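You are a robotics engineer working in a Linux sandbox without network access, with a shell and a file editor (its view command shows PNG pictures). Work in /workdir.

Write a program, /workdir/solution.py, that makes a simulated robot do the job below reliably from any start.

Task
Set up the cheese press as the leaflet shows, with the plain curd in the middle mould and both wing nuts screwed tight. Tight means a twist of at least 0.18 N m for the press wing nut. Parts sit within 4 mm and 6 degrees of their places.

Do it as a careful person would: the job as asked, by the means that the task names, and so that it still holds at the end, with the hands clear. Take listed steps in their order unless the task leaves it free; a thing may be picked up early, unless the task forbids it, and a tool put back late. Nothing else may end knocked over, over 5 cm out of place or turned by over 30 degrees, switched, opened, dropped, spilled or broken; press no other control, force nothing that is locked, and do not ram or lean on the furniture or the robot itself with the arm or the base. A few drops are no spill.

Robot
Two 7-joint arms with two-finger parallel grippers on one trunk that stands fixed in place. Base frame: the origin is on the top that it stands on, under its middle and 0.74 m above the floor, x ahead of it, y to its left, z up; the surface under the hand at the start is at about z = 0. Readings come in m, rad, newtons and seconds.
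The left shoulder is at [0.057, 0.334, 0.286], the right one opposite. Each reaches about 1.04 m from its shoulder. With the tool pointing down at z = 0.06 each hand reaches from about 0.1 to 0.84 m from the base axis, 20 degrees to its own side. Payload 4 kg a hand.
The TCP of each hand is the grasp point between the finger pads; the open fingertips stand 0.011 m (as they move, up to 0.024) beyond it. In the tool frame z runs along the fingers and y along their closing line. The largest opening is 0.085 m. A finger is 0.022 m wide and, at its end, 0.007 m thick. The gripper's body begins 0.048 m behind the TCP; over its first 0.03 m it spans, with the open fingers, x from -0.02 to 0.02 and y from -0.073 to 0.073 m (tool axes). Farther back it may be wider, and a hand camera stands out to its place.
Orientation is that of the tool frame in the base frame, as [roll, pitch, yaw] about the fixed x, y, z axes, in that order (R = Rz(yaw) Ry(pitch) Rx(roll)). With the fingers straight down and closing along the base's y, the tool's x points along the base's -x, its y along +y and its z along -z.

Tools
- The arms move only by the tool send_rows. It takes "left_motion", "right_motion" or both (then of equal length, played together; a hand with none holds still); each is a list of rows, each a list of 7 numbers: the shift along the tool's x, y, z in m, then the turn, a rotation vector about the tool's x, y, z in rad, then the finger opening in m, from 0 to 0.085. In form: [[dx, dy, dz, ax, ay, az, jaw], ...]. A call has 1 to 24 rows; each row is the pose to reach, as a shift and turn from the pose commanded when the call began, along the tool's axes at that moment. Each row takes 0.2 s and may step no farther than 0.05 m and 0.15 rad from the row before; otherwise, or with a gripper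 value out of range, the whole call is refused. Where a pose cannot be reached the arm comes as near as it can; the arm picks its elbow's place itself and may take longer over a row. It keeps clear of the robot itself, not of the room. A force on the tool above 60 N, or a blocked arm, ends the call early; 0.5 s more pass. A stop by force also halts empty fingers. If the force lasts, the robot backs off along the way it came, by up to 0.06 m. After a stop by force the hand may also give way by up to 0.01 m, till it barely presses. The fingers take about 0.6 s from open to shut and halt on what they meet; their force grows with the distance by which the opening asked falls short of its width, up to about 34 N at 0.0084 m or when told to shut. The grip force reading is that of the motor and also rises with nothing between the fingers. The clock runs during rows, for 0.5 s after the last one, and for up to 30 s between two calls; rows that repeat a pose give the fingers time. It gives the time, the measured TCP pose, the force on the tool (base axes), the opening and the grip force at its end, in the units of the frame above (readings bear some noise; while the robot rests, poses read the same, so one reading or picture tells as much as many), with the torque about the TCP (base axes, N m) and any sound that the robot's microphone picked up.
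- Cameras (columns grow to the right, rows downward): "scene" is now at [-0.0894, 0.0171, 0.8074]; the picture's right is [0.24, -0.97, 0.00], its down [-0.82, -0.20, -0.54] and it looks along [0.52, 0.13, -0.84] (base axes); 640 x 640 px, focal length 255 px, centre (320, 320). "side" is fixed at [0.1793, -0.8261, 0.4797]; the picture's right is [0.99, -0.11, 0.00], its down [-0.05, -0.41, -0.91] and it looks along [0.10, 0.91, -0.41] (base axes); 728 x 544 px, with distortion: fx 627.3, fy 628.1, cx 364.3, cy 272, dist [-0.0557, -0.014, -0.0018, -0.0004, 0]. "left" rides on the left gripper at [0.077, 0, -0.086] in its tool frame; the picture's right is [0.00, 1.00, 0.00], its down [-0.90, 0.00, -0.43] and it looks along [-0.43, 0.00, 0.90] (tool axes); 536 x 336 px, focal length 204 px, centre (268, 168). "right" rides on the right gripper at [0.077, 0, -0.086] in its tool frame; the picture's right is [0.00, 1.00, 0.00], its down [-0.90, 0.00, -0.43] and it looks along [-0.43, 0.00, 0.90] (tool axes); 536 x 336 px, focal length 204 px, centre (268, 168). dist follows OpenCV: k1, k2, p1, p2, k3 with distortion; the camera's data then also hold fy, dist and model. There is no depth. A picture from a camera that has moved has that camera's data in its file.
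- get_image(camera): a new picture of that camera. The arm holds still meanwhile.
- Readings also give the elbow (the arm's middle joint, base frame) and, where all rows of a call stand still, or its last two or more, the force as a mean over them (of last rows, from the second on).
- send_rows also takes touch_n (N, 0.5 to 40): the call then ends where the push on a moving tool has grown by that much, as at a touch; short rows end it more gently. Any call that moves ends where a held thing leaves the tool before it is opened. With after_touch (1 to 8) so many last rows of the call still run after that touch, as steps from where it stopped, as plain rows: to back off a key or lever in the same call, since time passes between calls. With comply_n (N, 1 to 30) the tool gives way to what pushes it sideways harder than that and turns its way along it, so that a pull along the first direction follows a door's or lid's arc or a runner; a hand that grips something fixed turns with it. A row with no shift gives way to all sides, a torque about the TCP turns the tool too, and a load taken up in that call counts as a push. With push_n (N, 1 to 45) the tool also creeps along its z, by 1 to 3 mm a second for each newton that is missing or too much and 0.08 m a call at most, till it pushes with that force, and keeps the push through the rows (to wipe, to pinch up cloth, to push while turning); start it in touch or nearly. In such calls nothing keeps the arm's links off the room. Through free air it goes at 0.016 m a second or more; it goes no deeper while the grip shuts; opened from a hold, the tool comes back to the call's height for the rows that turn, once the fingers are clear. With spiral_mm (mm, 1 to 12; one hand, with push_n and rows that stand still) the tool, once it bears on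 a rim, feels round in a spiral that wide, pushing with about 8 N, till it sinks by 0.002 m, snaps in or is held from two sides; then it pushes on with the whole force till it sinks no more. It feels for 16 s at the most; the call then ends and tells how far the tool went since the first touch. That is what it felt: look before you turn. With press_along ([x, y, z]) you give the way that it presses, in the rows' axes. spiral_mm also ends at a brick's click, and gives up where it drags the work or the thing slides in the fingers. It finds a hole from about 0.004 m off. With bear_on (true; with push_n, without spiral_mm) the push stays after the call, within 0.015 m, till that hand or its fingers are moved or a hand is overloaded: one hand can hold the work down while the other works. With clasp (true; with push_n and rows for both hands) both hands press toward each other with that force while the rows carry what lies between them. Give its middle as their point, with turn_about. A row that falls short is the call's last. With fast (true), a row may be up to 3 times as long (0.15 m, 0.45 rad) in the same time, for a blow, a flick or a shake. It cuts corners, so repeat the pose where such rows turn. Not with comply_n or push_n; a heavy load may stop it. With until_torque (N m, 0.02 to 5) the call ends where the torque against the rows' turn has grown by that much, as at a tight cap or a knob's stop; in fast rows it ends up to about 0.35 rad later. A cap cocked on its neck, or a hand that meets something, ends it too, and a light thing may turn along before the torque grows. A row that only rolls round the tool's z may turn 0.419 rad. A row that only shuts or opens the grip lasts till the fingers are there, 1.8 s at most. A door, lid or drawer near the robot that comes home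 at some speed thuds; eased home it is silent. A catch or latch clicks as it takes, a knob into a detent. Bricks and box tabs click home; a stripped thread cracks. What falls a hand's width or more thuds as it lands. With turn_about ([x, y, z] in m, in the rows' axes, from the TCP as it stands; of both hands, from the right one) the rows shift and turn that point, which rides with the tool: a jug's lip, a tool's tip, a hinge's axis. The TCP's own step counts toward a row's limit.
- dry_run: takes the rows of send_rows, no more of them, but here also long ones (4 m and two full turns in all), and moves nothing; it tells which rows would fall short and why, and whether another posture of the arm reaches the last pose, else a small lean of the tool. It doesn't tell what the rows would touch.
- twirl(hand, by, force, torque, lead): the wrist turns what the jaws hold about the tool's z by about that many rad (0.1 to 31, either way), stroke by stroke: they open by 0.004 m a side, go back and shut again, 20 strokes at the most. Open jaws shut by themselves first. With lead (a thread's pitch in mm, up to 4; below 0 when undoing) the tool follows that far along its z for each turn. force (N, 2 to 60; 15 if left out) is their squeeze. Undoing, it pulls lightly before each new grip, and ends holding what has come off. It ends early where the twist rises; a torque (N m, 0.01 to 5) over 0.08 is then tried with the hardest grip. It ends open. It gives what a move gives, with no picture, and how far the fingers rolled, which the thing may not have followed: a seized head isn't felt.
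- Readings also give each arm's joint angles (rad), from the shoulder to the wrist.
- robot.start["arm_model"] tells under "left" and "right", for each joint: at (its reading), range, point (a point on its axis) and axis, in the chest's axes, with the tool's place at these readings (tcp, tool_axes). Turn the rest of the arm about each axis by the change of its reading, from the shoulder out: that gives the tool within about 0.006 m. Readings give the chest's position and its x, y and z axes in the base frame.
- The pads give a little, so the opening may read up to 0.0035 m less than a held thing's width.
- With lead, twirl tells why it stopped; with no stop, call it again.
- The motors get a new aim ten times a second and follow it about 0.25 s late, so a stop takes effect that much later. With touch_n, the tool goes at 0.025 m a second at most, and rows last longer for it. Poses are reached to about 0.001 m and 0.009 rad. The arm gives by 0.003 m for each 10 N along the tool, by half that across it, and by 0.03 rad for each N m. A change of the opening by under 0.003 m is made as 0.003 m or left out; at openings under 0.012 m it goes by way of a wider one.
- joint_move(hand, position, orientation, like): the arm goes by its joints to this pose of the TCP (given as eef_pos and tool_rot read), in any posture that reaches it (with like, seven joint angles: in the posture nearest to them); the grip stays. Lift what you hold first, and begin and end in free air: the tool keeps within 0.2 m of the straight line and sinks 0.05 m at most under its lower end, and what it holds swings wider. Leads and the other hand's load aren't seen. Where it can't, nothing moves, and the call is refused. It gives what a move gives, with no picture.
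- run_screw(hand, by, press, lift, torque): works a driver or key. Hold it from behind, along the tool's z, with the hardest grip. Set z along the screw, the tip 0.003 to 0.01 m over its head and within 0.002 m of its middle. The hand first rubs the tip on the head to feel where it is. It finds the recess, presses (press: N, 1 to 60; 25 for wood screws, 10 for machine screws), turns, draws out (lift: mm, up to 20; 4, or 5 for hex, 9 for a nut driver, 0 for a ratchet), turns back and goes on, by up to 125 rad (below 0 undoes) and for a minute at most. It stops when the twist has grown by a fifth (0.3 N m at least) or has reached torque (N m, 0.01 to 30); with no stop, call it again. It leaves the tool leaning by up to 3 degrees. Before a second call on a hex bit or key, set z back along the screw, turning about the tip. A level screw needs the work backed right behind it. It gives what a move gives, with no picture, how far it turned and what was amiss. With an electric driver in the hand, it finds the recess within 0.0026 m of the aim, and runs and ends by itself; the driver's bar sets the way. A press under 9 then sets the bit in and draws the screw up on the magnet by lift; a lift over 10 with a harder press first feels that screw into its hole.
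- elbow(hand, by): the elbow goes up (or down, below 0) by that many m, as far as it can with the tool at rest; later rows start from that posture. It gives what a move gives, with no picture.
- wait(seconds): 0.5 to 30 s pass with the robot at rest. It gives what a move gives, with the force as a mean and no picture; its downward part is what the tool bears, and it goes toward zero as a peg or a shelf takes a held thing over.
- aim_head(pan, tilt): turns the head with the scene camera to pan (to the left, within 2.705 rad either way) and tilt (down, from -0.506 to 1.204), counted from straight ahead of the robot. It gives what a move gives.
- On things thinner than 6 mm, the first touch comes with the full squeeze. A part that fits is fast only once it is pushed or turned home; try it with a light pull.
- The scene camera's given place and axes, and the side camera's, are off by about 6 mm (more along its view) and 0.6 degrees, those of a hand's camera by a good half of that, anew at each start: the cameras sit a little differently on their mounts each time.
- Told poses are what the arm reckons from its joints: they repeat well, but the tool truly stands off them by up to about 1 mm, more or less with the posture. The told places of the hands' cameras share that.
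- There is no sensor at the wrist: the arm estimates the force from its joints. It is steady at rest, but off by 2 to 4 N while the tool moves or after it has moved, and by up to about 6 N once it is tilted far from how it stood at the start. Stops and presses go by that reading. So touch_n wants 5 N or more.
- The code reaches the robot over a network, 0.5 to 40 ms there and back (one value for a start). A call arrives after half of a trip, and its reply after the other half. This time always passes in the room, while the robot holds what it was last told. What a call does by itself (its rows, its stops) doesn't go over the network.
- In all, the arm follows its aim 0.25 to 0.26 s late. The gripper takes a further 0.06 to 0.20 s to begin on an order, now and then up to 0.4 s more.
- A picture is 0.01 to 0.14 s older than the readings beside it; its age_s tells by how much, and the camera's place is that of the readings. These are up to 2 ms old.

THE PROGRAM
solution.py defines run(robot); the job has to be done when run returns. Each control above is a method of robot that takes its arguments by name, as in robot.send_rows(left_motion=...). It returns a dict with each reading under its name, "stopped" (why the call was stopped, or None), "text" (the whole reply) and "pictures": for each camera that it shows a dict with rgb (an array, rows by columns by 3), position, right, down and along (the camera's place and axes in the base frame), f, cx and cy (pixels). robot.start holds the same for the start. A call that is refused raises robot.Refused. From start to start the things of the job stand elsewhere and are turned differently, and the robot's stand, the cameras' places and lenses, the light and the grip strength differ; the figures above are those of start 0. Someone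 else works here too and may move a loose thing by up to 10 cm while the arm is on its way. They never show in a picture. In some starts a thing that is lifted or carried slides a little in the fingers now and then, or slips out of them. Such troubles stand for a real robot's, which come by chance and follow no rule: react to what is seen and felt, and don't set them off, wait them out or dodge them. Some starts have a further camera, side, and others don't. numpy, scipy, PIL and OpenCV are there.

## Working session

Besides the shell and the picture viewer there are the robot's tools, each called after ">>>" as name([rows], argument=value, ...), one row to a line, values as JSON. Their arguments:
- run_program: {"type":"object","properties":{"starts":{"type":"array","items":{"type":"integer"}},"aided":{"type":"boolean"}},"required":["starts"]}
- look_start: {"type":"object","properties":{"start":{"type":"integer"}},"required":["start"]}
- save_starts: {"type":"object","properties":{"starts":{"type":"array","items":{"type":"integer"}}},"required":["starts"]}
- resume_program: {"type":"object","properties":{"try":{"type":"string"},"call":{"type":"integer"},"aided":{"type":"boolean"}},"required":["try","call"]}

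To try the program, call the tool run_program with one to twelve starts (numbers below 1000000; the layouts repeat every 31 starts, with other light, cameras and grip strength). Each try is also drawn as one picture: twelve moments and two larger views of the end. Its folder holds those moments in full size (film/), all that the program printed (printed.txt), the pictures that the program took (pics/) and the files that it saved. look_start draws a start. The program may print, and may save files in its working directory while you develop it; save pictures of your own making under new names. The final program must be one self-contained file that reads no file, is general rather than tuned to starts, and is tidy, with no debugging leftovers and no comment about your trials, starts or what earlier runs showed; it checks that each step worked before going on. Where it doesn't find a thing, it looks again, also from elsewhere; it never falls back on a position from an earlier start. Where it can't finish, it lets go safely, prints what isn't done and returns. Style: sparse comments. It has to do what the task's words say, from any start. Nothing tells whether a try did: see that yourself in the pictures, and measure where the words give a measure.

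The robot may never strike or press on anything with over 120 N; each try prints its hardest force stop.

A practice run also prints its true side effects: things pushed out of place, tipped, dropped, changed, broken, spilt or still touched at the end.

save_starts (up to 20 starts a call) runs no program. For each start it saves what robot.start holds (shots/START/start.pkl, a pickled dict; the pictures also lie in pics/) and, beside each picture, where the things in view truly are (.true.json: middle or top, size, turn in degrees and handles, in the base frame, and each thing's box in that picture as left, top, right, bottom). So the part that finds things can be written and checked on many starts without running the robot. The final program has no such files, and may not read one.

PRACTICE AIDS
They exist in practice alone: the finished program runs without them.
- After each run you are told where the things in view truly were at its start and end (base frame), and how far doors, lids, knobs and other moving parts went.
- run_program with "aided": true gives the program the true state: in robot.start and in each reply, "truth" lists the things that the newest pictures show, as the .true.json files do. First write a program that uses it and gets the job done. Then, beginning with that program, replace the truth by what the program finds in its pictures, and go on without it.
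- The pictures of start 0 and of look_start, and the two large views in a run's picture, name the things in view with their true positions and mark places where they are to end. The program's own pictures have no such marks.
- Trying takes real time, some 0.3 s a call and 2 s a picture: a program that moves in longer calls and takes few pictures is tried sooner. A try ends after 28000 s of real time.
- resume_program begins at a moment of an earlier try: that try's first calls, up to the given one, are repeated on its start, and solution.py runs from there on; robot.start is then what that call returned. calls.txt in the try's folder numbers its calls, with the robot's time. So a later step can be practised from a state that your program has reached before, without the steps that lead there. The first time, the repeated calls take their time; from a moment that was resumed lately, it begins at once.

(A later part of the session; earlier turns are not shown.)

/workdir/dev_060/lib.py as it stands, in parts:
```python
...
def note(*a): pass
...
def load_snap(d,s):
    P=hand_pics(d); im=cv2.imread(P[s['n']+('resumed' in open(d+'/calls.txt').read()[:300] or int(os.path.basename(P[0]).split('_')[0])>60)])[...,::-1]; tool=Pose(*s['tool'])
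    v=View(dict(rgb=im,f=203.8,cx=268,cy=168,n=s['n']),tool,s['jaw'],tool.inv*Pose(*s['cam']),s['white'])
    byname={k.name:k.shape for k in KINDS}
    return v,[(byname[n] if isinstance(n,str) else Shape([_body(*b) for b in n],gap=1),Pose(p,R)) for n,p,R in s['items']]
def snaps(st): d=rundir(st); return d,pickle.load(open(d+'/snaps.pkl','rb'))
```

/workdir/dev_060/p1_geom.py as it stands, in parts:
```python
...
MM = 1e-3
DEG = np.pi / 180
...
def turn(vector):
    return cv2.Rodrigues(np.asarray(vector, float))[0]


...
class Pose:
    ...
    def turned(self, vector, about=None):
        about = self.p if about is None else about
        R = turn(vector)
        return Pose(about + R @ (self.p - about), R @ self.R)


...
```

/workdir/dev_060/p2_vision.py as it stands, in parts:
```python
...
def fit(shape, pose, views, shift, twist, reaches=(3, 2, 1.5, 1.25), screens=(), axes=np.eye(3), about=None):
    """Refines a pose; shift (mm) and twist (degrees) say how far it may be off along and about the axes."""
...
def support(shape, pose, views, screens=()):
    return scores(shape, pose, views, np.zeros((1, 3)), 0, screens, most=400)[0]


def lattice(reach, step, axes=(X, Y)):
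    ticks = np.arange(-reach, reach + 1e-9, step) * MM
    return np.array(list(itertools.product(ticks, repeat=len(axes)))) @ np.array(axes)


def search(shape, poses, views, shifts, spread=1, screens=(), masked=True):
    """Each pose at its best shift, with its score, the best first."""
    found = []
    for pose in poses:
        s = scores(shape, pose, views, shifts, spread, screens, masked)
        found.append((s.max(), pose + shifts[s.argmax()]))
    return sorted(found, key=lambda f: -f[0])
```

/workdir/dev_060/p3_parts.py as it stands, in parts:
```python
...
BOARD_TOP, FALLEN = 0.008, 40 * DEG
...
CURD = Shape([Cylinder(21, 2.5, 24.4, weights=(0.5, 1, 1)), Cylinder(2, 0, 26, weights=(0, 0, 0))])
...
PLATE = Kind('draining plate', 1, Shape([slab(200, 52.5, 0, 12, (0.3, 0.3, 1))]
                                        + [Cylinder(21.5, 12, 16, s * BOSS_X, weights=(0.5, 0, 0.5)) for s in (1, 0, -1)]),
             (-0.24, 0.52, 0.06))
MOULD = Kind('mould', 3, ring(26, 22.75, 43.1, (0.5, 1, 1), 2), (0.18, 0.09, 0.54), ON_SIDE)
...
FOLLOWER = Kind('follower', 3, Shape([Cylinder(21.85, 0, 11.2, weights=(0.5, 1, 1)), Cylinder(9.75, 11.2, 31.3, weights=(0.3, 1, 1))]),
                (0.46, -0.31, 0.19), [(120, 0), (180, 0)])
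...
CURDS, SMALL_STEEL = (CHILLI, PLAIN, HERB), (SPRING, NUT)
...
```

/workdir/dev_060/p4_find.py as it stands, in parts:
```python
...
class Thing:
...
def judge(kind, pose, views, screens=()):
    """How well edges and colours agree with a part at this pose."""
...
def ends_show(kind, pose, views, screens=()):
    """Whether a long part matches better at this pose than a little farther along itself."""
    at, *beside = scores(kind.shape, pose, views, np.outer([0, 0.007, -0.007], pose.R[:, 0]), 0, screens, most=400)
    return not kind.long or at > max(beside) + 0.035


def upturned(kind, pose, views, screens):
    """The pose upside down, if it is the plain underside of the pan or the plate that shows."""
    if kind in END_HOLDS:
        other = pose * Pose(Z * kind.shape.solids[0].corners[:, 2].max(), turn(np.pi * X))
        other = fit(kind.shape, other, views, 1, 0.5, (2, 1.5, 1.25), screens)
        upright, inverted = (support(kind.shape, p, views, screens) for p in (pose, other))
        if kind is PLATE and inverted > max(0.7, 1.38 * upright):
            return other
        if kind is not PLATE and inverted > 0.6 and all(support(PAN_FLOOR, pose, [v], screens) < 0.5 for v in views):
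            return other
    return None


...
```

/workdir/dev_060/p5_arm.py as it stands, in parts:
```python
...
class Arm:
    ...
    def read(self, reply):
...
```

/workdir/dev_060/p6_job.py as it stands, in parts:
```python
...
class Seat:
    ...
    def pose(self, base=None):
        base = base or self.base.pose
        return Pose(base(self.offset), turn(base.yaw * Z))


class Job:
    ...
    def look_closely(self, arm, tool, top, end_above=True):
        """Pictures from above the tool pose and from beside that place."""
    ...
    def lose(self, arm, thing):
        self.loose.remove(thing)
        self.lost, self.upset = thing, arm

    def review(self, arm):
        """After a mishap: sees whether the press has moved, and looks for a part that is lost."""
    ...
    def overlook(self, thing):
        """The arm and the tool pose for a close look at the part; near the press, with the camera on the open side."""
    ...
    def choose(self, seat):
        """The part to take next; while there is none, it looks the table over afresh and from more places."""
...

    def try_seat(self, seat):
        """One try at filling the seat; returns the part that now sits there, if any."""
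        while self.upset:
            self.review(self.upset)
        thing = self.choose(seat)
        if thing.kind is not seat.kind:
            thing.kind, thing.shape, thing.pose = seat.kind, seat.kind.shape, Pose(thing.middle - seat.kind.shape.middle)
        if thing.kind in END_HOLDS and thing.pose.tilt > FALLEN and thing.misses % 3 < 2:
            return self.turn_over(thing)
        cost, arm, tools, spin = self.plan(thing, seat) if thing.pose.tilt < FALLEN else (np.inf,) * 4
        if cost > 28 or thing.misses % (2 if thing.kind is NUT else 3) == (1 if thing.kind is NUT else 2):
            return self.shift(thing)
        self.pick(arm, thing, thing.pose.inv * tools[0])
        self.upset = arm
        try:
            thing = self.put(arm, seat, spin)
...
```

```bash
cd /workdir && grep -v '#D$' dev/p5_arm.py | sed -n '/def posture/,/def feel/p'; cat dev/lib.py | head -60
```

```text
    def posture(self, tool, swivel=0.3):
        """Joint angles for a tool pose, with the elbow up and a little outward."""
        v = tool(-WRIST * Z) - self.shoulder
        span, u = np.linalg.norm(v).clip(0.15, UPPER_ARM + FOREARM - 1e-4), unit(v)
        up = turn(-self.side * swivel * u) @ unit(Z - u[2] * u)
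        along = (UPPER_ARM ** 2 - FOREARM ** 2 + span ** 2) / (2 * span * UPPER_ARM)
        upper, hinge = along * u + np.sqrt(1 - along ** 2) * up, np.cross(up, u)
        frame = np.stack([np.cross(hinge, upper), hinge, upper], 1)
        bend = np.arccos((span ** 2 - UPPER_ARM ** 2 - FOREARM ** 2) / (2 * UPPER_ARM * FOREARM))
        wrist = (frame @ turn(bend * Y)).T @ tool.R @ np.diag([-1.0, -1, 1])
        first, last = (Rotation.from_matrix(m).as_euler('ZYZ') for m in (frame, wrist))
        return np.r_[first, bend, last] * (-self.side, 1, self.side, 1, self.side, 1, self.side)

    def ease(self, tool):
        """The least angle that a joint has left before its stop or before the arm is straight."""
        q = self.posture(tool)
        return min((LIMITS - np.abs(q) - (0, 0, 0, -0.1, 0, 0, 0.4)).min(), q[3] - 0.35, q[5] - 0.1)

    def laps(self, a, b, roll):
        """The way round from a to b that keeps the last joint, now at roll, within its range."""
        def worst(laps):
            q = np.unwrap([self.posture(p)[6] for p in between(a, b, np.linspace(0, 1, 9), laps)])
            return abs(q[-1] + 2 * np.pi * np.round((roll - q[0]) / (2 * np.pi)))
        return min((0, 1, -1), key=worst)

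    def way(self, a, b, step, turn_step, laps=0, gentle=False):
        fine = between(a, b, (0, 0.1), laps)
        size = max(np.linalg.norm(b.p - a.p) / step, 10 * np.linalg.norm(turn_of(fine[1].R @ fine[0].R.T)) / turn_step)
        if not gentle or size < 1:
            count = max(1, int(np.ceil(size)))
            return between(a, b, np.arange(1, count + 1) / count, laps)
        steps = np.r_[0.3, 0.65, np.ones(max(0, int(np.ceil(size - 1.9)))), 0.65, 0.3]
        return between(a, b, np.cumsum(steps) / steps.sum(), laps)

    def rows(self, poses, start, jaw):
        return {f'{self.name}_motion': [[*(start.inv * p).p.tolist(), *turn_of(start.R.T @ p.R).tolist(), float(jaw)] for p in poses]}

    def send(self, poses, jaw=None, again=4, **options):
        """Returns whether a touch or a twist that was asked for ended the call."""
        self.jaw = self.jaw if jaw is None else float(np.clip(jaw, 0, OPEN))
        try:
            reply = self.robot.send_rows(**self.rows(poses, self.aim, self.jaw), **options)
        except self.robot.Refused as refusal:
            raise Trouble(refusal)
        self.aim = poses[-1]
        stopped = self.read(reply)
        if stopped and 'left the tool' in stopped:
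            if self.held and not self.grips():
                raise Slip(stopped)
            if again:  # a light touch that ends can pass for a slip
                done = np.argmin([np.linalg.norm(p.p - self.tool.p) + 0.1 * np.linalg.norm(p.R - self.tool.R) for p in poses])
                return self.send(poses[done:], jaw, again - 1, **options)
        if stopped and not (options and 'asked' in stopped or 'spiral_mm' in options and 'sank' in stopped):
            raise Trouble(stopped)
        if not stopped and (np.linalg.norm(self.tool.p - poses[-1].p) > 0.012 or np.linalg.norm(self.tool.R - poses[-1].R) > 0.1):
            raise Short(f'the {self.name} hand fell short')
        return bool(stopped)

    def follow(self, poses, jaw=None, **options):
        return any(self.send(poses[k:k + 22], jaw, **options) for k in range(0, len(poses), 22))

    def go(self, target, jaw=None, step=0.045, laps=0):
        self.follow(self.way(self.aim, target, step, 0.14, laps, True), jaw)

    def rise(self, height):
        """Goes up; where the robot itself or the arm's length is in the way, by a step toward the middle of the table."""
        top = self.aim.p[2] + height
        for _ in range(2):
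            with contextlib.suppress(Short):
                return self.go(self.aim + Z * (top - self.aim.p[2]))
            self.step_out()
        self.go(self.aim + Z * (top - self.aim.p[2]))

    def step_out(self):
        self.feel(self.aim + 0.045 * unit((0.42 * X - self.aim.p) * (1, 0.5, 0)))

    def roll(self, angle, step, about=None, **options):
        """Turns clockwise, seen from above."""
        angles = np.linspace(0, angle, int(np.ceil(abs(angle) / step)) + 1)[1:]
        return self.follow([self.aim * Pose(R=turn(a * Z)) if about is None else self.aim.turned(-a * Z, about) for a in angles], **options)

    def stroke(self, left, free):
        """Turns a wing nut clockwise; returns how far, and whether it got tight.

        The twist reads differently after each move, so the nut must also stand fast several times running,
        unless its wings pry the fingers open, which takes more than the twist that is needed."""
        total, stalls, wary, twist, pried = 0.0, 0, 0, 0.0, max(self.width, 0.0152) + 1.2 * MM
        while left > 0.05 or stalls:
            before, asked = self.tool, 0.06 if stalls else min(left, 0.14) if wary > 0 else left
            stopped = self.roll(asked, 0.14, until_torque=TIGHT if wary > 0 else TIGHT - 0.05)
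            angle = asked / 2 - wrap(self.tool.yaw - before.yaw + asked / 2)
            total, left, wary = total + angle, left - max(angle, 0.02), 5 if stopped else wary - 1
            stalls = stalls + 1 if stopped and angle < 0.035 else 0
            twist = max(twist, self.twist() - free) if stalls else 0.0
            if self.width > pried or stalls >= (4 if twist > TIGHT else 9):
                return total, True
        return total, False

    def settle(self, target, points, within):
        """Comes at the target anew from above until the points (tool frame) stand right, seen from above."""
        self.go(target)
        for k in range(14):
            if np.linalg.norm((self.tool(points) - target(points))[:, :2], axis=1).max() < within * (1 + k / 10):
                break
            away = turn(k * 2.4 * Z) @ (2.5 * MM, 0, 2 * MM)
            self.send([target.turned(10 * away * (1, 1, (-1) ** k)) + away, target])

    def feel(self, target, speed=0.02, force=7):
import sys,glob,os,pickle,time; sys.path.insert(0,'/workdir')
for f in sorted(glob.glob('/workdir/dev/p[0-9]*.py'),key=lambda f:float('0.'+os.path.basename(f)[1:].split('_')[0])):
    exec(compile(open(f).read(),f,'exec'),globals())
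from dev.v import up,grid,save,shots
np.set_printoptions(precision=2,suppress=True,linewidth=200)
def told(s):
    R=np.stack([s['right'],s['down'],s['along']],1); U,_,V=np.linalg.svd(R); return Pose(s['position'],U@V)
def toolof(s):
    h=s['hand']; return Pose(s['state'][h+'_eef_pos'],Rotation.from_euler('xyz',s['state'][h+'_tool_rot']).as_matrix())
def overlay(v,items,centre=None,r=50,k=3,label='',mask=False):
    im=v.rgb[...,::-1].astype(np.uint8)
    if mask: im[v.free==0]=im[v.free==0]//2+np.array([60,0,60],np.uint8)
    if centre is None: o=np.zeros(2)
    else:
        c=np.clip(np.round(v.project(np.array(centre))).astype(int),-100,600); o=c-r
        im=np.pad(im,((400,400),(400,400),(0,0)))[o[1]+400:o[1]+400+2*r,o[0]+400:o[0]+400+2*r]
    im=up(im,k)
    for sh,p in items:
        _,uv,_,_=v.edges(sh,v.pose.inv*p,(),not mask)
        for u in (uv-o+0.5)*k-0.5: cv2.circle(im,tuple(np.round(u).astype(int)),1 if k>2 else 0,(0,0,255) if k>2 else (0,255,255),-1)
    im=np.ascontiguousarray(im[::-1,::-1])
    cv2.putText(im,label,(4,14),0,0.5,(0,255,255),1)
    return im

def survey_views(st):
    out={}
    for h in ('left','right'):
        out[h]=[View(s,toolof(s),0.085,CAMERA) for s in shots('005_start%d'%st) if s['hand']==h and s['name'][:3]=='sur']
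        w=board_white(out[h])
        for v in out[h]: v.set_white(w)
    return out
def topmap(V,things=(),k=1):
    im=np.stack([chart(V,[v.rgb[...,c] for v in V],0.02) for c in (2,1,0)],2).astype(np.uint8)
    im=up(im[::-1,::-1],k)
    px=lambda p:((np.array(CELLS)-0.5-(p[...,1::-1]-CORNER[::-1])/CELL)*k-0.5)
    for t in things:
        p,_,_=t.shape.edges(t.pose.inv(t.middle+Z))
        for u in px(t.pose(p))[::2]: cv2.circle(im,tuple(u.round().astype(int)),0,(0,255,255),-1)
        cv2.putText(im,'%s %.2f'%(t.kind.name[:3],t.score),tuple((px(t.middle)+(-20,-12*k)).astype(int)),0,0.35,(255,255,255),1)
    return im
def note(*a): pass
def snap(*a): pass
def rundir(st): return sorted(glob.glob('/workdir/runs/*_start%s'%st))[-1] if '_' not in str(st) else '/workdir/runs/'+st
def hand_pics(d): return [f for f in sorted(glob.glob(d+'/pics/*.png'),key=lambda f:int(os.path.basename(f).split('_')[0])) if not os.path.basename(f).startswith('000_')]
def _body(name,dd):
    b=object.__new__(globals()[name]); b.__dict__.update(dd); return b
def load_snap(d,s):
    P=hand_pics(d); im=cv2.imread(P[s['n']+('resumed' in open(d+'/calls.txt').read()[:300] or int(os.path.basename(P[0]).split('_')[0])>60)])[...,::-1]; tool=Pose(*s['tool'])
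    v=View(dict(rgb=im,f=203.8,cx=268,cy=168,n=s['n']),tool,s['jaw'],tool.inv*Pose(*s['cam']),s['white'])
    byname={k.name:k.shape for k in KINDS}
    return v,[(byname[n] if isinstance(n,str) else Shape([_body(*b) for b in n],gap=1),Pose(p,R)) for n,p,R in s['items']]
def snaps(st): d=rundir(st); return d,pickle.load(open(d+'/snaps.pkl','rb'))
```

```bash
cd /workdir && sed -n '/def inspect/,/def bring_to_rest/p' dev/p6_job.py; sed -n '/def reaches/,/^$/p;/def unwind/,/^$/p' dev/p5_arm.py; cat > /tmp/w/up1.py <<'EOF'
from dev.lib import *
import itertools
def groups(run, pat):
    d,S=snaps(run)
    for key,g in itertools.groupby(S,key=lambda s:(s['name'],s['call'])):
        g=list(g)
        if g[0]['items'] and g[0]['items'][-1][0]==pat: yield key,d,g
for key,d,g in groups('062_start3076','draining plate'): print(key,len(g))
EOF
./py /tmp/w/up1.py | tr '\n' ' '
```

```text
    def inspect(self, arm, thing, tool):
        """Measures the part anew from above the tool pose that will take it."""
        bottom, top = np.sort(thing.pose(thing.shape.corners)[:, 2])[[0, -1]]
        views, screens = [self.single_out(thing, v) for v in self.look_closely(arm, tool, top)], self.screens(thing)
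        floor = 0 if thing.kind.long else self.room.level(thing.middle + 0.025 * Cylinder.ring(8)).min()
        heights = HEIGHTS + max(bottom, floor) - 0.008 if max(bottom, floor) > 0.024 else HEIGHTS[HEIGHTS > floor - MM]
        for reach, turns in ((10, [0]), (20, range(-21, 22, 7) if thing.kind.long else [0])):
            seen = max((right_way_up(locate(self.alike(thing.kind), thing.middle, thing.pose.yaw + a * DEG, views, self.room, reach,
                                            screens, heights)) for a in turns), key=lambda t: t.score)
            if seen.score > (0.6 if seen.kind.long else 0.38) and ends_show(seen.kind, seen.pose, views, screens):
                break
        note('  seen', seen.kind.name, '%.2f' % seen.score, 'moved', (seen.middle - thing.middle) / MM, 'z %.1f tilt %.1f' % (seen.pose.p[2] / MM, seen.pose.tilt / DEG))  #D
        seen.pose = upturned(seen.kind, seen.pose, views, screens) or seen.pose
        if seen.pose.tilt > FALLEN and seen.kind.long: note('  UPTURNED')  #D
        self.bring_to_rest(seen, views, screens)
        snap('see ' + seen.kind.name, views, [(seen.shape, seen.pose)])  #D
        seen.pose = min((seen.pose * Pose(R=turn(s * Z)) for s in spins(seen.kind)), key=lambda p: np.linalg.norm(p.R - thing.pose.R))
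        seen.inspected, seen.misses, seen.drags = True, thing.misses, thing.drags
        self.loose[self.loose.index(thing)] = seen
        self.check_there(arm, seen, views[-1], ends_show(seen.kind, seen.pose, views, screens))
        return seen

    def bring_to_rest(self, thing, views, screens):
    def reaches(self, stops):
        poses, roll = [self.aim], self.joints[6]
        for stop in stops:
            poses += self.way(poses[-1], stop, 0.25, 0.9, self.laps(poses[-1], stop, roll))
            roll = self.posture(stop)[6]
        try:
            reply = self.robot.dry_run(**self.rows(poses[1:25], self.aim, self.jaw))
        except self.robot.Refused:
            note('  dry refused')  #D
            return False
        if reply.get(f'{self.name} hand would fall short'): note('  dry', reply['text'][:260])  #D
        return not reply.get(f'{self.name} hand would fall short')

    def unwind(self, tool):
        """Goes by its joints to the usual posture; only high above the work."""
        try:
            self.read(self.robot.joint_move(hand=self.name, position=tool.p.tolist(), like=self.posture(tool).tolist(),
                                            orientation=Rotation.from_matrix(tool.R).as_euler('xyz').tolist()))
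        except self.robot.Refused:
            self.go(tool, laps=self.laps(self.tool, tool, self.joints[6]))

('retrace', 181) 4 ('see draining plate', 188) 2 ('there draining plate', 188) 1 ('see draining plate', 226) 2 ('see draining plate', 240) 2 ('there draining plate', 240) 1 ('see draining plate', 278) 2 ('see draining plate', 292) 2 ('see draining plate', 304) 2 ('there draining plate', 304) 1 ('see draining plate', 343) 2 ('see draining plate', 357) 2 ('see draining plate', 373) 2 ('see draining plate', 402) 2 ('see draining plate', 415) 2 ('see draining plate', 438) 2 ('see draining plate', 453) 2 
```

```bash
cd /workdir && grep -n "^def search" -A14 dev/p2_vision.py; grep -n "^def lattice" -A8 dev/p*.py; cat > /tmp/w/up2.py <<'EOF'
from dev.lib import *
import itertools
from multiprocessing import Pool
def groups(run, pat):
    d,S=snaps(run)
    for key,g in itertools.groupby(S,key=lambda s:(s['name'],s['call'])):
        g=list(g)
        if key[0].startswith('see ') and g[0]['items'] and g[0]['items'][-1][0]==pat: yield key,d,g
def new(kind,pose,views,screens):
    flipped = pose * Pose(Z * kind.shape.solids[0].corners[:, 2].max(), turn(np.pi * X))
    middle = flipped(kind.shape.middle)
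    poses=[flipped.turned(a*DEG*flipped.R[:,0],middle) for a in range(-24,25,8)]
    best=search(kind.shape,poses,views,lattice(7,1.5,(flipped.R[:,1],Z)),1,screens)[:3]
    fits=[fit(kind.shape,p,views,2,3,(2,1.5,1.25),screens) for _,p in best]
    return max(fits,key=lambda p:support(kind.shape,p,views,screens))
def one(run):
    out=[]
    try:
      for key,d,g in groups(run,'draining plate'):
        V=[load_snap(d,s)[0] for s in g]; p=load_snap(d,g[0])[1][-1][1]
        if p.tilt>FALLEN: p=p*Pose(Z*0.012,turn(np.pi*X))
        room=None
        up_=fit(PLATE.shape,p,V,3,6,(2,1.5,1.25))
        t=time.time(); o=new(PLATE,p,V,()); t=time.time()-t
        old=fit(PLATE.shape,p*Pose(Z*0.012,turn(np.pi*X)),V,1,0.5,(2,1.5,1.25))
        a,b,c=(support(PLATE.shape,q,V,()) for q in (p,old,o))
        out.append('%s %d up %.2f old %.2f new %.2f ratio %.2f tilt %.0f mid %s ends %s t %.1f'%(run,key[1],a,b,c,c/a,o.tilt/DEG,o(PLATE.shape.middle)/MM,ends_show(PLATE,o,V),t))
    except Exception as e: out.append('%s %r'%(run,e))
    return out
runs=['062_start3076']+[os.path.basename(d) for r in ('058','051','045') for d in sorted(glob.glob('/workdir/runs/%s_*'%r))]
with Pool(8) as P:
    for o in P.map(one,runs): print('\n'.join(o))
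EOF
time ./py /tmp/w/up2.py
```

```text
169:def search(shape, poses, views, shifts, spread=1, screens=(), masked=True):
170-    """Each pose at its best shift, with its score, the best first."""
171-    found = []
172-    for pose in poses:
173-        s = scores(shape, pose, views, shifts, spread, screens, masked)
174-        found.append((s.max(), pose + shifts[s.argmax()]))
175-    return sorted(found, key=lambda f: -f[0])
dev/p2_vision.py:164:def lattice(reach, step, axes=(X, Y)):
dev/p2_vision.py-165-    ticks = np.arange(-reach, reach + 1e-9, step) * MM
dev/p2_vision.py-166-    return np.array(list(itertools.product(ticks, repeat=len(axes)))) @ np.array(axes)
dev/p2_vision.py-167-
dev/p2_vision.py-168-
dev/p2_vision.py-169-def search(shape, poses, views, shifts, spread=1, screens=(), masked=True):
dev/p2_vision.py-170-    """Each pose at its best shift, with its score, the best first."""
dev/p2_vision.py-171-    found = []
dev/p2_vision.py-172-    for pose in poses:
062_start3076 188 up 0.07 old 0.06 new 0.27 ratio 3.82 tilt 157 mid [268.19  15.35  19.16] ends False t 0.6
062_start3076 226 up 0.05 old 0.03 new 0.42 ratio 7.59 tilt 171 mid [263.72  15.56  24.08] ends False t 0.6
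062_start3076 240 up 0.06 old 0.05 new 0.15 ratio 2.56 tilt 160 mid [278.26  18.03  23.01] ends False t 0.6
062_start3076 278 up 0.05 old 0.03 new 0.38 ratio 7.71 tilt 177 mid [263.93  15.4   25.42] ends False t 0.5
062_start3076 292 up 0.09 old 0.09 new 0.21 ratio 2.22 tilt 175 mid [278.64  16.31  26.21] ends False t 0.6
062_start3076 304 up 0.08 old 0.08 new 0.19 ratio 2.29 tilt 162 mid [279.07  16.15  22.65] ends False t 0.5
062_start3076 343 up 0.05 old 0.03 new 0.34 ratio 7.04 tilt 171 mid [264.36  16.03  30.53] ends False t 0.4
062_start3076 357 up 0.08 old 0.06 new 0.17 ratio 2.14 tilt 174 mid [279.54  15.89  27.04] ends False t 0.3
062_start3076 373 up 0.12 old 0.09 new 0.44 ratio 3.77 tilt 172 mid [277.67  16.21   8.53] ends False t 0.2
062_start3076 402 up 0.07 old 0.07 new 0.08 ratio 1.27 tilt 165 mid [383.33 299.68  13.3 ] ends False t 0.1
062_start3076 415 up 0.03 old 0.02 new 0.52 ratio 16.73 tilt 166 mid [388.48 300.68  22.96] ends False t 0.2
062_start3076 438 up 0.05 old 0.04 new 0.07 ratio 1.28 tilt 157 mid [434.6  297.88  22.57] ends False t 0.1
062_start3076 IndexError('list index out of range')
058_start3056 94 up 0.75 old 0.89 new 0.89 ratio 1.19 tilt 177 mid [397.6  378.27  10.61] ends True t 0.1
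058_start3057 91 up 0.75 old 0.89 new 0.89 ratio 1.19 tilt 175 mid [355.47 290.4   11.04] ends True t 0.4
058_start3058 91 up 0.76 old 0.90 new 0.90 ratio 1.19 tilt 178 mid [404.94 239.99  10.38] ends True t 0.7
058_start3059 95 up 0.78 old 0.90 new 0.90 ratio 1.16 tilt 180 mid [405.26 290.05  10.44] ends True t 0.7
058_start3060 92 up 0.76 old 0.89 new 0.89 ratio 1.17 tilt 176 mid [405.02 389.53  10.4 ] ends True t 0.6
058_start3061 149 up 0.72 old 0.88 new 0.88 ratio 1.23 tilt 177 mid [356.49 391.24  10.9 ] ends True t 0.6
058_start3062 287 up 0.79 old 0.91 new 0.91 ratio 1.16 tilt 176 mid [405.24 390.76  10.58] ends True t 0.6
058_start3063 91 up 0.77 old 0.90 new 0.90 ratio 1.17 tilt 179 mid [397.22 228.55  10.61] ends True t 0.6
058_start3064 132 up 0.77 old 0.89 new 0.90 ratio 1.17 tilt 179 mid [405.46 290.52  10.79] ends True t 0.3
058_start3065 92 up 0.76 old 0.90 new 0.90 ratio 1.18 tilt 178 mid [405.16 340.33  10.41] ends True t 0.6
058_start3066 93 up 0.76 old 0.90 new 0.90 ratio 1.19 tilt 179 mid [405.14 240.32  10.63] ends True t 0.6
058_start3067 95 up 0.73 old 0.89 new 0.89 ratio 1.22 tilt 175 mid [405.72 340.66  10.99] ends True t 0.6
051_start3044 131 up 0.76 old 0.91 new 0.91 ratio 1.19 tilt 177 mid [404.52 290.23  10.74] ends True t 0.6
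051_start3045 95 up 0.79 old 0.90 new 0.91 ratio 1.14 tilt 174 mid [404.78 291.03  10.31] ends True t 0.6
051_start3046 138 up 0.74 old 0.90 new 0.90 ratio 1.22 tilt 174 mid [406.77 290.59  11.09] ends True t 0.6
051_start3047 129 up 0.76 old 0.90 new 0.90 ratio 1.18 tilt 176 mid [405.42 290.37  10.63] ends True t 0.6
051_start3048 94 up 0.80 old 0.91 new 0.91 ratio 1.14 tilt 179 mid [405.63 290.57  11.15] ends True t 0.6
051_start3048 155 up 0.74 old 0.91 new 0.89 ratio 1.21 tilt 173 mid [380.65   3.41  46.62] ends True t 0.5
051_start3048 187 up 0.84 old 0.92 new 0.93 ratio 1.11 tilt 178 mid [378.53   2.84  39.07] ends True t 0.6
051_start3049 175 up 0.81 old 0.91 new 0.92 ratio 1.14 tilt 179 mid [404.72 290.2    9.95] ends True t 0.6
051_start3050 96 up 0.74 old 0.89 new 0.89 ratio 1.20 tilt 175 mid [355.46 290.53  10.76] ends True t 0.5
051_start3051 137 up 0.80 old 0.91 new 0.91 ratio 1.14 tilt 177 mid [401.68 361.68  10.32] ends True t 0.6
051_start3052 96 up 0.80 old 0.91 new 0.92 ratio 1.14 tilt 174 mid [405.14 290.3   10.02] ends True t 0.7
051_start3053 94 up 0.80 old 0.91 new 0.91 ratio 1.14 tilt 176 mid [406.63 340.79  10.78] ends True t 0.6
051_start3054 198 up 0.78 old 0.91 new 0.92 ratio 1.17 tilt 176 mid [405.21 290.24  10.61] ends True t 0.6
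051_start3054 244 up 0.57 old 0.87 new 0.89 ratio 1.57 tilt 164 mid [274.98  10.08  20.69] ends True t 0.5
051_start3054 282 up 0.56 old 0.91 new 0.92 ratio 1.65 tilt 170 mid [274.39   9.31  19.59] ends True t 0.5
051_start3054 305 up 0.59 old 0.93 new 0.93 ratio 1.57 tilt 176 mid [280.16  11.52  17.79] ends True t 0.4
051_start3054 410 up 0.58 old 0.91 new 0.91 ratio 1.57 tilt 177 mid [381.01  -0.56  43.77] ends True t 0.2
051_start3054 441 up 0.56 old 0.91 new 0.91 ratio 1.63 tilt 175 mid [380.86  -2.15  44.75] ends True t 0.3
051_start3054 497 up 0.60 old 0.93 new 0.93 ratio 1.53 tilt 179 mid [380.59  -1.65  43.1 ] ends True t 0.2
051_start3054 557 up 0.61 old 0.94 new 0.94 ratio 1.54 tilt 179 mid [381.08  -1.13  43.13] ends True t 0.2
051_start3055 90 up 0.79 old 0.92 new 0.92 ratio 1.17 tilt 177 mid [405.56 390.62  10.74] ends True t 0.6
051_start3055 130 up 0.60 old 0.92 new 0.91 ratio 1.51 tilt 171 mid [365.6  391.25   9.3 ] ends False t 0.6
051_start3055 151 up 0.59 old 0.91 new 0.91 ratio 1.55 tilt 179 mid [385.73 381.82  14.75] ends True t 0.6
051_start3055 197 up 0.59 old 0.92 new 0.92 ratio 1.56 tilt 176 mid [386.82 381.71  15.  ] ends True t 0.5
045_start3025 189 up 0.77 old 0.89 new 0.89 ratio 1.16 tilt 180 mid [397.87 377.99  10.37] ends True t 0.3
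045_start3033 91 up 0.77 old 0.90 new 0.90 ratio 1.18 tilt 178 mid [406.22 290.61  10.72] ends True t 0.6
045_start3034 96 up 0.77 old 0.90 new 0.91 ratio 1.18 tilt 174 mid [405.96 340.9   10.8 ] ends True t 0.6
045_start3035 98 up 0.72 old 0.88 new 0.88 ratio 1.22 tilt 175 mid [405.1  240.69  10.77] ends True t 0.6
045_start3036 196 up 0.76 old 0.89 new 0.89 ratio 1.17 tilt 180 mid [405.28 339.38  10.45] ends True t 0.6
045_start3037 208 up 0.76 old 0.88 new 0.88 ratio 1.17 tilt 179 mid [383.91 302.15  10.67] ends True t 0.6
045_start3038 94 up 0.77 old 0.89 new 0.89 ratio 1.16 tilt 178 mid [364.91 468.36  10.66] ends True t 0.6
045_start3038 119 up 0.78 old 0.90 new 0.90 ratio 1.15 tilt 180 mid [364.4  467.69  10.83] ends True t 0.3
045_start3038 145 up 0.73 old 0.86 new 0.85 ratio 1.17 tilt 180 mid [364.31 467.36  11.01] ends True t 0.2
045_start3038 164 up 0.79 old 0.87 new 0.90 ratio 1.14 tilt 179 mid [364.03 468.37  11.13] ends True t 0.2
045_start3038 183 up 0.74 old 0.87 new 0.87 ratio 1.18 tilt 180 mid [389.03 466.06  11.06] ends True t 0.2
045_start3038 208 up 0.78 old 0.85 new 0.85 ratio 1.08 tilt 180 mid [388.09 466.71  10.22] ends True t 0.2
045_start3038 221 up 0.71 old 0.83 new 0.83 ratio 1.17 tilt 180 mid [415.76 468.04  11.22] ends True t 0.1
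045_start3039 98 up 0.75 old 0.90 new 0.91 ratio 1.20 tilt 175 mid [414.67 272.1   10.48] ends True t 0.7
045_start3039 149 up 0.70 old 0.88 new 0.91 ratio 1.30 tilt 172 mid [383.85   1.51  42.55] ends True t 0.3
045_start3040 130 up 0.78 old 0.91 new 0.91 ratio 1.17 tilt 175 mid [405.74 290.29  10.6 ] ends True t 0.3
045_start3041 95 up 0.75 old 0.90 new 0.90 ratio 1.20 tilt 176 mid [405.31 290.08  11.2 ] ends True t 0.7
045_start3042 97 up 0.73 old 0.89 new 0.89 ratio 1.22 tilt 176 mid [391.26 269.81  10.86] ends True t 0.5
045_start3043 132 up 0.76 old 0.89 new 0.89 ratio 1.18 tilt 178 mid [405.23 289.92  10.  ] ends True t 0.6
real	0m10.514s
user	0m18.661s
sys	0m0.964s
```

```bash
cd /workdir && python - <<'EOF'
import re
s=open('dev/lib.py').read()
s=s.replace("""im=cv2.imread(P[s['n']+('resumed' in open(d+'/calls.txt').read()[:300] or int(os.path.basename(P[0]).split('_')[0])>60)])""","""im=cv2.imread(P[s['n']+int(os.environ.get('OFF', ('resumed' in open(d+'/calls.txt').read()[:300] or int(os.path.basename(P[0]).split('_')[0])>60)))])""")
open('dev/lib.py','w').write(s)
EOF
ls runs/062_start3076/pics | head; head -3 runs/062_start3076/calls.txt; sed -i "s/^runs=.*/runs=['062_start3076']/" /tmp/w/up2.py; OFF=0 ./py /tmp/w/up2.py
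```

```text
324_left.json
324_left.png
327_left.json
327_left.png
331_left.json
331_left.png
335_left.json
335_left.png
340_left.json
340_left.png
1 1.6 s send_rows
2 2.9 s send_rows
3 8.6 s joint_move
062_start3076 188 up 0.56 old 0.72 new 0.90 ratio 1.62 tilt 163 mid [272.17  16.59  20.92] ends True t 0.1
062_start3076 226 up 0.54 old 0.88 new 0.89 ratio 1.65 tilt 168 mid [271.49  15.73  20.26] ends True t 0.1
062_start3076 240 up 0.58 old 0.70 new 0.90 ratio 1.57 tilt 160 mid [272.38  15.94  21.2 ] ends True t 0.1
062_start3076 278 up 0.54 old 0.88 new 0.90 ratio 1.65 tilt 168 mid [271.81  15.61  20.42] ends True t 0.2
062_start3076 292 up 0.59 old 0.91 new 0.90 ratio 1.54 tilt 160 mid [272.25  15.94  21.23] ends True t 0.1
062_start3076 304 up 0.55 old 0.47 new 0.88 ratio 1.60 tilt 161 mid [272.36  16.24  21.58] ends True t 0.1
062_start3076 343 up 0.53 old 0.87 new 0.89 ratio 1.67 tilt 168 mid [271.48  15.87  20.27] ends True t 0.1
062_start3076 357 up 0.58 old 0.90 new 0.90 ratio 1.56 tilt 160 mid [272.28  15.46  21.62] ends True t 0.1
062_start3076 373 up 0.55 old 0.88 new 0.91 ratio 1.66 tilt 166 mid [271.57  16.48  20.32] ends True t 0.1
062_start3076 402 up 0.62 old 0.89 new 0.89 ratio 1.43 tilt 180 mid [383.26 299.64  14.27] ends True t 0.1
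062_start3076 415 up 0.59 old 0.92 new 0.92 ratio 1.57 tilt 179 mid [382.71 300.16  14.64] ends True t 0.1
062_start3076 438 up 0.62 old 0.89 new 0.89 ratio 1.43 tilt 180 mid [428.33 298.29  13.99] ends True t 0.1
062_start3076 453 up 0.58 old 0.87 new 0.87 ratio 1.51 tilt 177 mid [427.44 298.14  15.44] ends True t 0.1
```

```bash
cd /workdir && grep -n "snap(" dev/p6_job.py | cut -c1-150; cat > /tmp/w/cu1.py <<'EOF'
from dev.lib import *
import itertools
from multiprocessing import Pool
def one(run):
    out=[]; d,S=snaps(run); moulds=[]
    for key,g in itertools.groupby(S,key=lambda s:(s['name'],s['call'])):
        g=list(g)
        if not key[0].startswith('placed'): continue
        name=g[0]['items'][-1][0]
        if name not in ('mould','chilli curd','plain curd','herb curd'): continue
        V=[load_snap(d,s)[0] for s in g]; p=load_snap(d,g[0])[1][-1][1]
        if name=='mould':
            moulds.append(Pose(p.p)); m=moulds[-1]
        else: m=min(moulds,key=lambda m:np.linalg.norm(m.p-p.p))
        screens=[(MOULD.shape,q) for q in moulds[-3:]]
        r=[]
        for k in CURDS:
            q=search(CURD,[m+Z*0.004],V,lattice(4,1),0,screens)[0][1]
            r.append(judge(k,q,V,screens))
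        out.append((name,r))
    return out
runs=[os.path.basename(d) for r in ('058','051') for d in sorted(glob.glob('/workdir/runs/%s_*'%r))]
with Pool(8) as P: R=sum(P.map(one,runs),[])
for n in ('mould','chilli curd','plain curd','herb curd'):
    a=np.array([r for m,r in R if m==n]); print(n,len(a),'min',a.min(0),'med',np.median(a,0),'max',a.max(0))
EOF
./py /tmp/w/cu1.py
```

```text
223:        snap('survey', views, [(t.shape, t.pose) for t in self.loose])  #D
235:        snap('foot', views, [(FOOT.shape, new)])  #D
274:        snap('retrace', close + views[:2], [(t.shape, t.pose) for t in [lost] + found])  #D
294:            snap('mould', views, [(MOULD.shape, mould.pose)])  #D
369:        snap('see ' + seen.kind.name, views, [(seen.shape, seen.pose)])  #D
389:        if score < 0.3: snap('there ' + thing.kind.name, [view], [(thing.shape, thing.pose)])  #D
698:        snap('raised', [arm.look()], [(thing.shape, arm.tool * arm.grip)])  #D
705:        snap('leaned', [arm.look()], [(thing.shape, arm.tool * arm.grip)])  #D
817:        for v in views: snap('seat ' + seat.kind.name, [v], [(arm.held.shape, v.tool * arm.grip), (shape, moved(x))])  #D
854:        snap('enter ' + seat.kind.name, [arm.look()], [(seat.kind.shape, arm.tool * arm.grip)])  #D
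924:        snap('placed ' + kind.name, views, [(thing.shape, pose)])  #D
1029:        snap('nut', views, [(NUT.shape, pose)])  #D
mould 72 min [0.   0.01 0.  ] med [0.   0.03 0.  ] max [0.   0.04 0.01]
chilli curd 71 min [0.05 0.09 0.01] med [0.08 0.22 0.16] max [0.71 0.68 0.69]Traceback (most recent call last):
  File "/tmp/w/cu1.py", line 25, in <module>
    a=np.array([r for m,r in R if m==n]); print(n,len(a),'min',a.min(0),'med',np.median(a,0),'max',a.max(0))
                                                               ~~~~~^^^
    return umr_minimum(a, axis, None, out, keepdims, initial, where)
ValueError: zero-size array to reduction operation minimum which has no identity
```

```bash
cd /workdir && cat > /tmp/w/e3.py <<'EOF'
from dev.ed import ed
ed('p4_find.py','''        other = fit(kind.shape, other, views, 1, 0.5, (2, 1.5, 1.25), screens)
        upright, inverted = (support(kind.shape, p, views, screens) for p in (pose, other))
''','''        rolled = [other.turned(a * DEG * other.R[:, 0], other(kind.shape.middle)) for a in range(-24, 25, 8) if kind is PLATE]
        rolled = search(kind.shape, rolled, views, lattice(7, 1.5, (other.R[:, 1], Z)), 1, screens)[:3]
        other = max([fit(kind.shape, other, views, 1, 0.5, (2, 1.5, 1.25), screens)]
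                    + [fit(kind.shape, p, views, 2, 3, (2, 1.5, 1.25), screens) for _, p in rolled],
                    key=lambda p: support(kind.shape, p, views, screens) + 0.02 * p.tilt)
        upright, inverted = (support(kind.shape, p, views, screens) for p in (pose, other))
''')
ed('p6_job.py','''    def try_seat(self, seat):
''','''    def curd_in(self, seat):
        """A curd that got away may lie in its mould all the same; returns it if so."""
        curd, others = Thing(seat.kind, seat.pose()), [t for t in self.loose if t.kind is not seat.kind]
        if any(np.linalg.norm(t.middle - curd.middle) > 0.04 for t in self.loose if t not in others):
            return None
        screens = [(t.shape, t.pose) for t in self.fitted]
        views = self.look_closely(*self.overlook(curd), curd.pose.p[2] + seat.depth)
        curd.score = judge(curd.kind, search(CURD, [curd.pose], views, lattice(4, 1), 0, screens)[0][1], views, screens)
        note('  curd in mould %.2f' % curd.score)  #D
        if curd.score < 0.3:
            return None
        self.loose = others + [curd]
        return curd

    def try_seat(self, seat):
''')
ed('p6_job.py','''            self.review(self.upset)
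        thing = self.choose(seat)
''','''            self.review(self.upset)
        if seat.kind in CURDS and (curd := self.curd_in(seat)):
            return curd
        thing = self.choose(seat)
''')
EOF
./py /tmp/w/e3.py; for n in 434 444 447 455; do python -c "
import json,glob
f=glob.glob('runs/060_start3069/pics/${n}_*.json')[0]; j=json.load(open(f)); print(f,{k:v for k,v in j.items() if k not in ('right','down','along')})"; done; grep -n get_image runs/060_start3069/calls.txt | awk '{print $1,$2}' | sed -n 66,100p | tr '\n' ';'; ls runs/060_start3069/pics/*.png | grep -v 000_ | sed 's/.*\///' | sort -n | grep -n "" | sed -n 66,100p | tr '\n' ';'; grep -n "==" runs/061_start3069/log.txt
```

```text
runs/060_start3069/pics/434_right.json {'position': [0.3248, 0.1557, 0.2242], 'f': 203.8, 'cx': 268.0, 'cy': 168.0, 'age_s': 0.051}
runs/060_start3069/pics/444_right.json {'position': [0.336, 0.1456, 0.2181], 'f': 203.8, 'cx': 268.0, 'cy': 168.0, 'age_s': 0.031}
runs/060_start3069/pics/447_right.json {'position': [0.3993, 0.1447, 0.238], 'f': 203.8, 'cx': 268.0, 'cy': 168.0, 'age_s': 0.041}
runs/060_start3069/pics/455_right.json {'position': [0.3199, 0.1716, 0.3451], 'f': 203.8, 'cx': 268.0, 'cy': 168.0, 'age_s': 0.055}
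341:341 466.9;344:344 469.2;355:355 480.9;360:360 484.9;366:366 495.3;369:369 497.7;374:374 501.3;389:389 520.5;392:392 522.9;395:395 525.3;404:404 533.4;407:407 535.8;415:415 543.8;418:418 546.6;424:424 557.5;427:427 559.9;442:442 602.0;445:445 604.8;452:452 617.7;458:458 629.5;463:463 632.8;481:481 654.9;502:502 677.7;505:505 680.5;509:509 683.5;512:512 685.9;518:518 708.3;521:521 710.7;529:529 725.4;538:538 737.0;541:541 739.9;545:545 743.3;548:548 745.7;557:557 781.1;560:560 783.5;66:378_left.png;67:381_left.png;68:393_left.png;69:398_left.png;70:404_right.png;71:407_right.png;72:412_right.png;73:428_right.png;74:431_right.png;75:434_right.png;76:444_right.png;77:447_right.png;78:455_right.png;79:458_right.png;80:464_left.png;81:468_left.png;82:484_right.png;83:487_right.png;84:494_left.png;85:501_left.png;86:506_left.png;87:524_left.png;88:546_left.png;89:549_left.png;90:553_left.png;91:556_left.png;92:563_left.png;93:566_left.png;94:574_left.png;95:584_left.png;96:587_left.png;97:591_left.png;98:594_left.png;99:604_left.png;100:607_left.png;4:  41 == whey pan [ 0.  0. 24.]
18:  87 == draining plate [0. 0. 4.]
33: 131 == mould [66.  0. 12.]
48: 169 == mould [ 0.  0. 12.]
63: 211 == mould [-66.   0.  12.]
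84: 292 == chilli curd [0. 0. 4.]
101: 339 == plain curd [0. 0. 4.]
117: 385 == herb curd [0. 0. 4.]
```

```bash
cd /workdir && cat > dev/x_lost2.py <<'EOF'


_CAP = 600
_try = Job.try_seat
ONCE = []
def try_seat(job, seat):
    if seat.kind in (MOULD, FOLLOWER): raise SystemExit
    if not ONCE:
        ONCE.append(1)
        t = [t for t in job.loose if t.kind is seat.kind][0]
        t.pose = Pose((0.3, 0.05, 0.1), turn(88 * DEG * Z)) if seat.kind is PLATE else seat.pose()
        job.lose(job.arms[seat.kind is not PLATE], t)
    return _try(job, seat)
Job.try_seat = try_seat
_run2 = run
def run(robot):
    global RESUME
    RESUME = '061_start3076/state168.pkl' if robot.start['time_s'] < 500 else '061_start3069/state339.pkl'
    _run2(robot)
EOF
./mk dev/x_dev.py dev/x_lost2.py; sed -n 408,413p runs/060_start3069/calls.txt
```

```text
2262 solution.py
408 536.8 s wait
409 537.8 s wait
410 538.8 s wait
411 539.8 s wait
412 540.5 s send_rows
413 542.8 s send_rows
```

>>> resume_program(try="060_start3076", call=284)

```text
start 3076: the program ran to its end; ended at 860 s after 203 calls; force stops 0; side effects: none; picture: runs/063_start3076/film.png
truly, at the start (base frame, m): cheese press foot middle [0.38, 0.0, 0.088], turned -90.0 degrees; whey pan middle [0.494, 0.343, 0.014], turned 91.0 degrees; draining plate middle [0.405, 0.29, 0.016], turned -90.0 degrees; cheese mould middle [0.485, -0.154, 0.03], turned 112.0 degrees; chilli curd middle [0.423, -0.279, 0.021], turned 7.0 degrees; cheese follower middle [0.335, -0.21, 0.024], turned -90.0 degrees; cheese mould middle [0.511, -0.263, 0.03], turned -142.0 degrees; plain curd middle [0.311, -0.439, 0.018], turned -120.0 degrees; cheese follower middle [0.341, -0.338, 0.024], turned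 175.0 degrees; cheese mould middle [0.532, -0.347, 0.03], turned 1.0 degrees; herb curd middle [0.415, -0.21, 0.021], turned -90.0 degrees; cheese follower middle [0.128, -0.138, 0.016], turned 10.0 degrees; wooden press bar middle [0.197, 0.25, 0.007], turned -87.0 degrees; red press bar middle [0.252, 0.27, 0.022], turned -90.0 degrees; press spring middle [0.202, 0.009, 0.012], turned 72.0 degrees; brass press washer middle [0.255, -0.196, 0.017], turned -90.0 degrees
truly, at the end (base frame, m): cheese press foot middle [0.38, 0.0, 0.088], turned -90.0 degrees; whey pan middle [0.38, 0.0, 0.038], turned 90.0 degrees; draining plate middle [0.393, 0.317, 0.016], turned 60.0 degrees; cheese mould middle [0.485, -0.154, 0.03], turned 112.0 degrees; chilli curd middle [0.423, -0.279, 0.021], turned 7.0 degrees; cheese follower middle [0.335, -0.21, 0.024], turned -90.0 degrees; cheese mould middle [0.511, -0.263, 0.03], turned -142.0 degrees; plain curd middle [0.311, -0.439, 0.018], turned -120.0 degrees; cheese follower middle [0.341, -0.338, 0.024], turned 175.0 degrees; cheese mould middle [0.532, -0.347, 0.03], turned 1.0 degrees; herb curd middle [0.415, -0.21, 0.021], turned -90.0 degrees; cheese follower middle [0.128, -0.138, 0.016], turned 10.0 degrees; wooden press bar middle [0.197, 0.25, 0.007], turned -87.0 degrees; red press bar middle [0.252, 0.27, 0.022], turned -90.0 degrees; press spring middle [0.202, 0.009, 0.012], turned 72.0 degrees; brass press washer middle [0.255, -0.196, 0.017], turned -90.0 degrees
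CAPPED
```

```bash
cd /workdir; grep -v "steady" runs/063_start3076/log.txt | cut -c1-170
```

```text
 168 == draining plate [0. 0. 4.]
 174   foot 0.82 0.82 [ 0.37 -0.36 -0.  ] 0.05
 181   retraced [('draining plate', array([272.39,  16.29,  20.56]), 1, 94, 0.58), ('draining plate', array([272.38,  16.38,  20.48]), 1, 94, 0.58)]
 182   plan left cost 2.6 lean 1 [0.27 0.02 0.04] [ 0.66  2.07  0.55 -0.  ]
 188   seen draining plate 0.57 moved [-0.39 -0.23 -0.03] z 12.5 tilt 2.0
 188   UPTURNED
 188   there 0.83 support 0.90
 188   TROUBLE the draining plate lies otherwise than it seemed [(0.0852, 0.1), (0.0852, 0.1)]
 200   seen draining plate 0.54 moved [ 0.17  0.5  -2.51] z 12.1 tilt 3.8
 200   UPTURNED
 200   there 0.79 support 0.90
 201   dry left hand would fall short: row 5, 6, 7, 8, 9 (row 5: joint 6, 7 at its end (1 is at the shoulder); short by 0.001 m and 0.873 rad; another posture of the arm 
 202   dry left hand would fall short: row 5, 6, 7, 8, 9 (row 5: joint 6, 7 at its end (1 is at the shoulder); short by 0.002 m and 0.925 rad; another posture of the arm 
 203   shift cost 3.5 ('left', array([-0.,  1., 12.]), '0', array([0.38, 0.3 , 0.04]), '0')
 209   seen draining plate 0.55 moved [ 0.04  0.95 -2.42] z 11.7 tilt 3.1
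 209   UPTURNED
 209   there 0.80 support 0.90
 210   shift cost 2.7 ('left', array([-0.,  1., 12.]), '0', array([0.38, 0.3 , 0.04]), '0')
 217   there 0.87 support 0.90
 219   touched short [ 0.87 -0.61 10.84]
 219   TROUBLE the fingers met something beside the draining plate [(0.0664, 0.1), (0.0852, 0.1)]
 225   dry left hand would fall short: row 5, 6 (row 5: the arm would meet the robot's body; short by 0.0 m and 0.14 rad; another posture of the arm reaches the last pose
 233   seen draining plate 0.50 moved [ 2.63  2.07 -3.27] z 10.9 tilt 1.2
 233   UPTURNED
 233   there 0.71 support 0.80
 234   shift cost 5.3 ('left', array([35.,  1., 12.]), '0', array([0.38, 0.26, 0.04]), '0')
 240   seen draining plate 0.57 moved [-0.3  -0.12  0.24] z 11.9 tilt 0.9
 240   UPTURNED
 240   there 0.78 support 0.90
 241   shift cost 5.3 ('left', array([35.,  1., 12.]), '0', array([0.38, 0.26, 0.04]), '0')
 247   there 0.81 support 0.91
 249   touched short [ 0.34 -0.76 10.02]
 249   TROUBLE the fingers met something beside the draining plate [(0.0664, 0.5), (0.0852, 0.1)]
 256   shift cost 5.5 ('right', array([-35.,   2.,  12.]), '15', array([0.38, 0.26, 0.04]), '15')
 265   seen draining plate 0.50 moved [ 0.93  0.15 -1.75] z 10.5 tilt 2.5
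 265   UPTURNED
 265   there 0.73 support 0.84
 269   shift cost 5.5 ('right', array([-35.,   2.,  12.]), '15', array([0.38, 0.26, 0.04]), '15')
 275   there 0.76 support 0.85
 277   touched short [ 0.3   0.33 12.12]
 277   TROUBLE the fingers met something beside the draining plate [(0.0852, 0.1), (0.0664, 0.2)]
 293   seen draining plate 0.57 moved [ 0.26 -0.94 -0.78] z 11.3 tilt 1.1
 293   UPTURNED
 293   there 0.82 support 0.91
 295   shift cost 6.8 ('right', array([-70.,   1.,  12.]), '0', array([0.38, 0.23, 0.04]), '0')
 304   seen draining plate 0.58 moved [ 0.19 -0.2   4.72] z 15.6 tilt 1.6
 304   UPTURNED
 304   there 0.83 support 0.88
 308   shift cost 4.9 ('left', array([ 0.,  1., 12.]), '0', array([0.38, 0.3 , 0.04]), '0')
 315   there 0.75 support 0.87
 317   grip 54.0 [0.13 0.19 0.29] F 25.6 jaw 47.5
 324   set down [0.38 0.3  0.02]
 331   seen draining plate 0.57 moved [-0.59  0.39 -0.18] z 10.9 tilt 0.4
 331   UPTURNED
 331   there 0.79 support 0.92
 332   dry left hand would fall short: row 5, 6, 7, 12, 13, 14, 22 (row 5: joint 4 at its end (1 is at the shoulder); short by 0.012 m and 0.367 rad; another posture of t
 333   dry left hand would fall short: row 5, 6, 7, 12, 13, 14 (row 5: joint 4 at its end (1 is at the shoulder); short by 0.012 m and 0.367 rad; another posture of the a
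 334   dry left hand would fall short: row 11, 12, 13, 14, 15 (row 11: joint 6, 7 at its end (1 is at the shoulder); short by 0.002 m and 1.012 rad; another posture of th
 335   turn over cost 11.6 left [0.38 0.4  0.03] [0.38 0.3  0.01] [55, 20, 80]
 342   there 0.85 support 0.88
 344   grip 52.8 [-0.28 -0.42 -0.18] F 25.6 jaw 47.5
 351   stood [ 0.31  0.26 -1.06] [1.1 1.5 2. ]
 352   leaned [-0.29  0.14  0.47] [ 2.4 -0.3 -1.3]
 363   foot 0.82 0.82 [-0.02 -0.66 -0.  ] -0.01
 371   retraced [('draining plate', array([393.34, 317.6 ,  15.29]), 1, -120, 0.76), ('draining plate', array([393.46, 317.69,  14.81]), 1, 59, 0.79)]
 371 CAPPED
 371 end t 859.8
```

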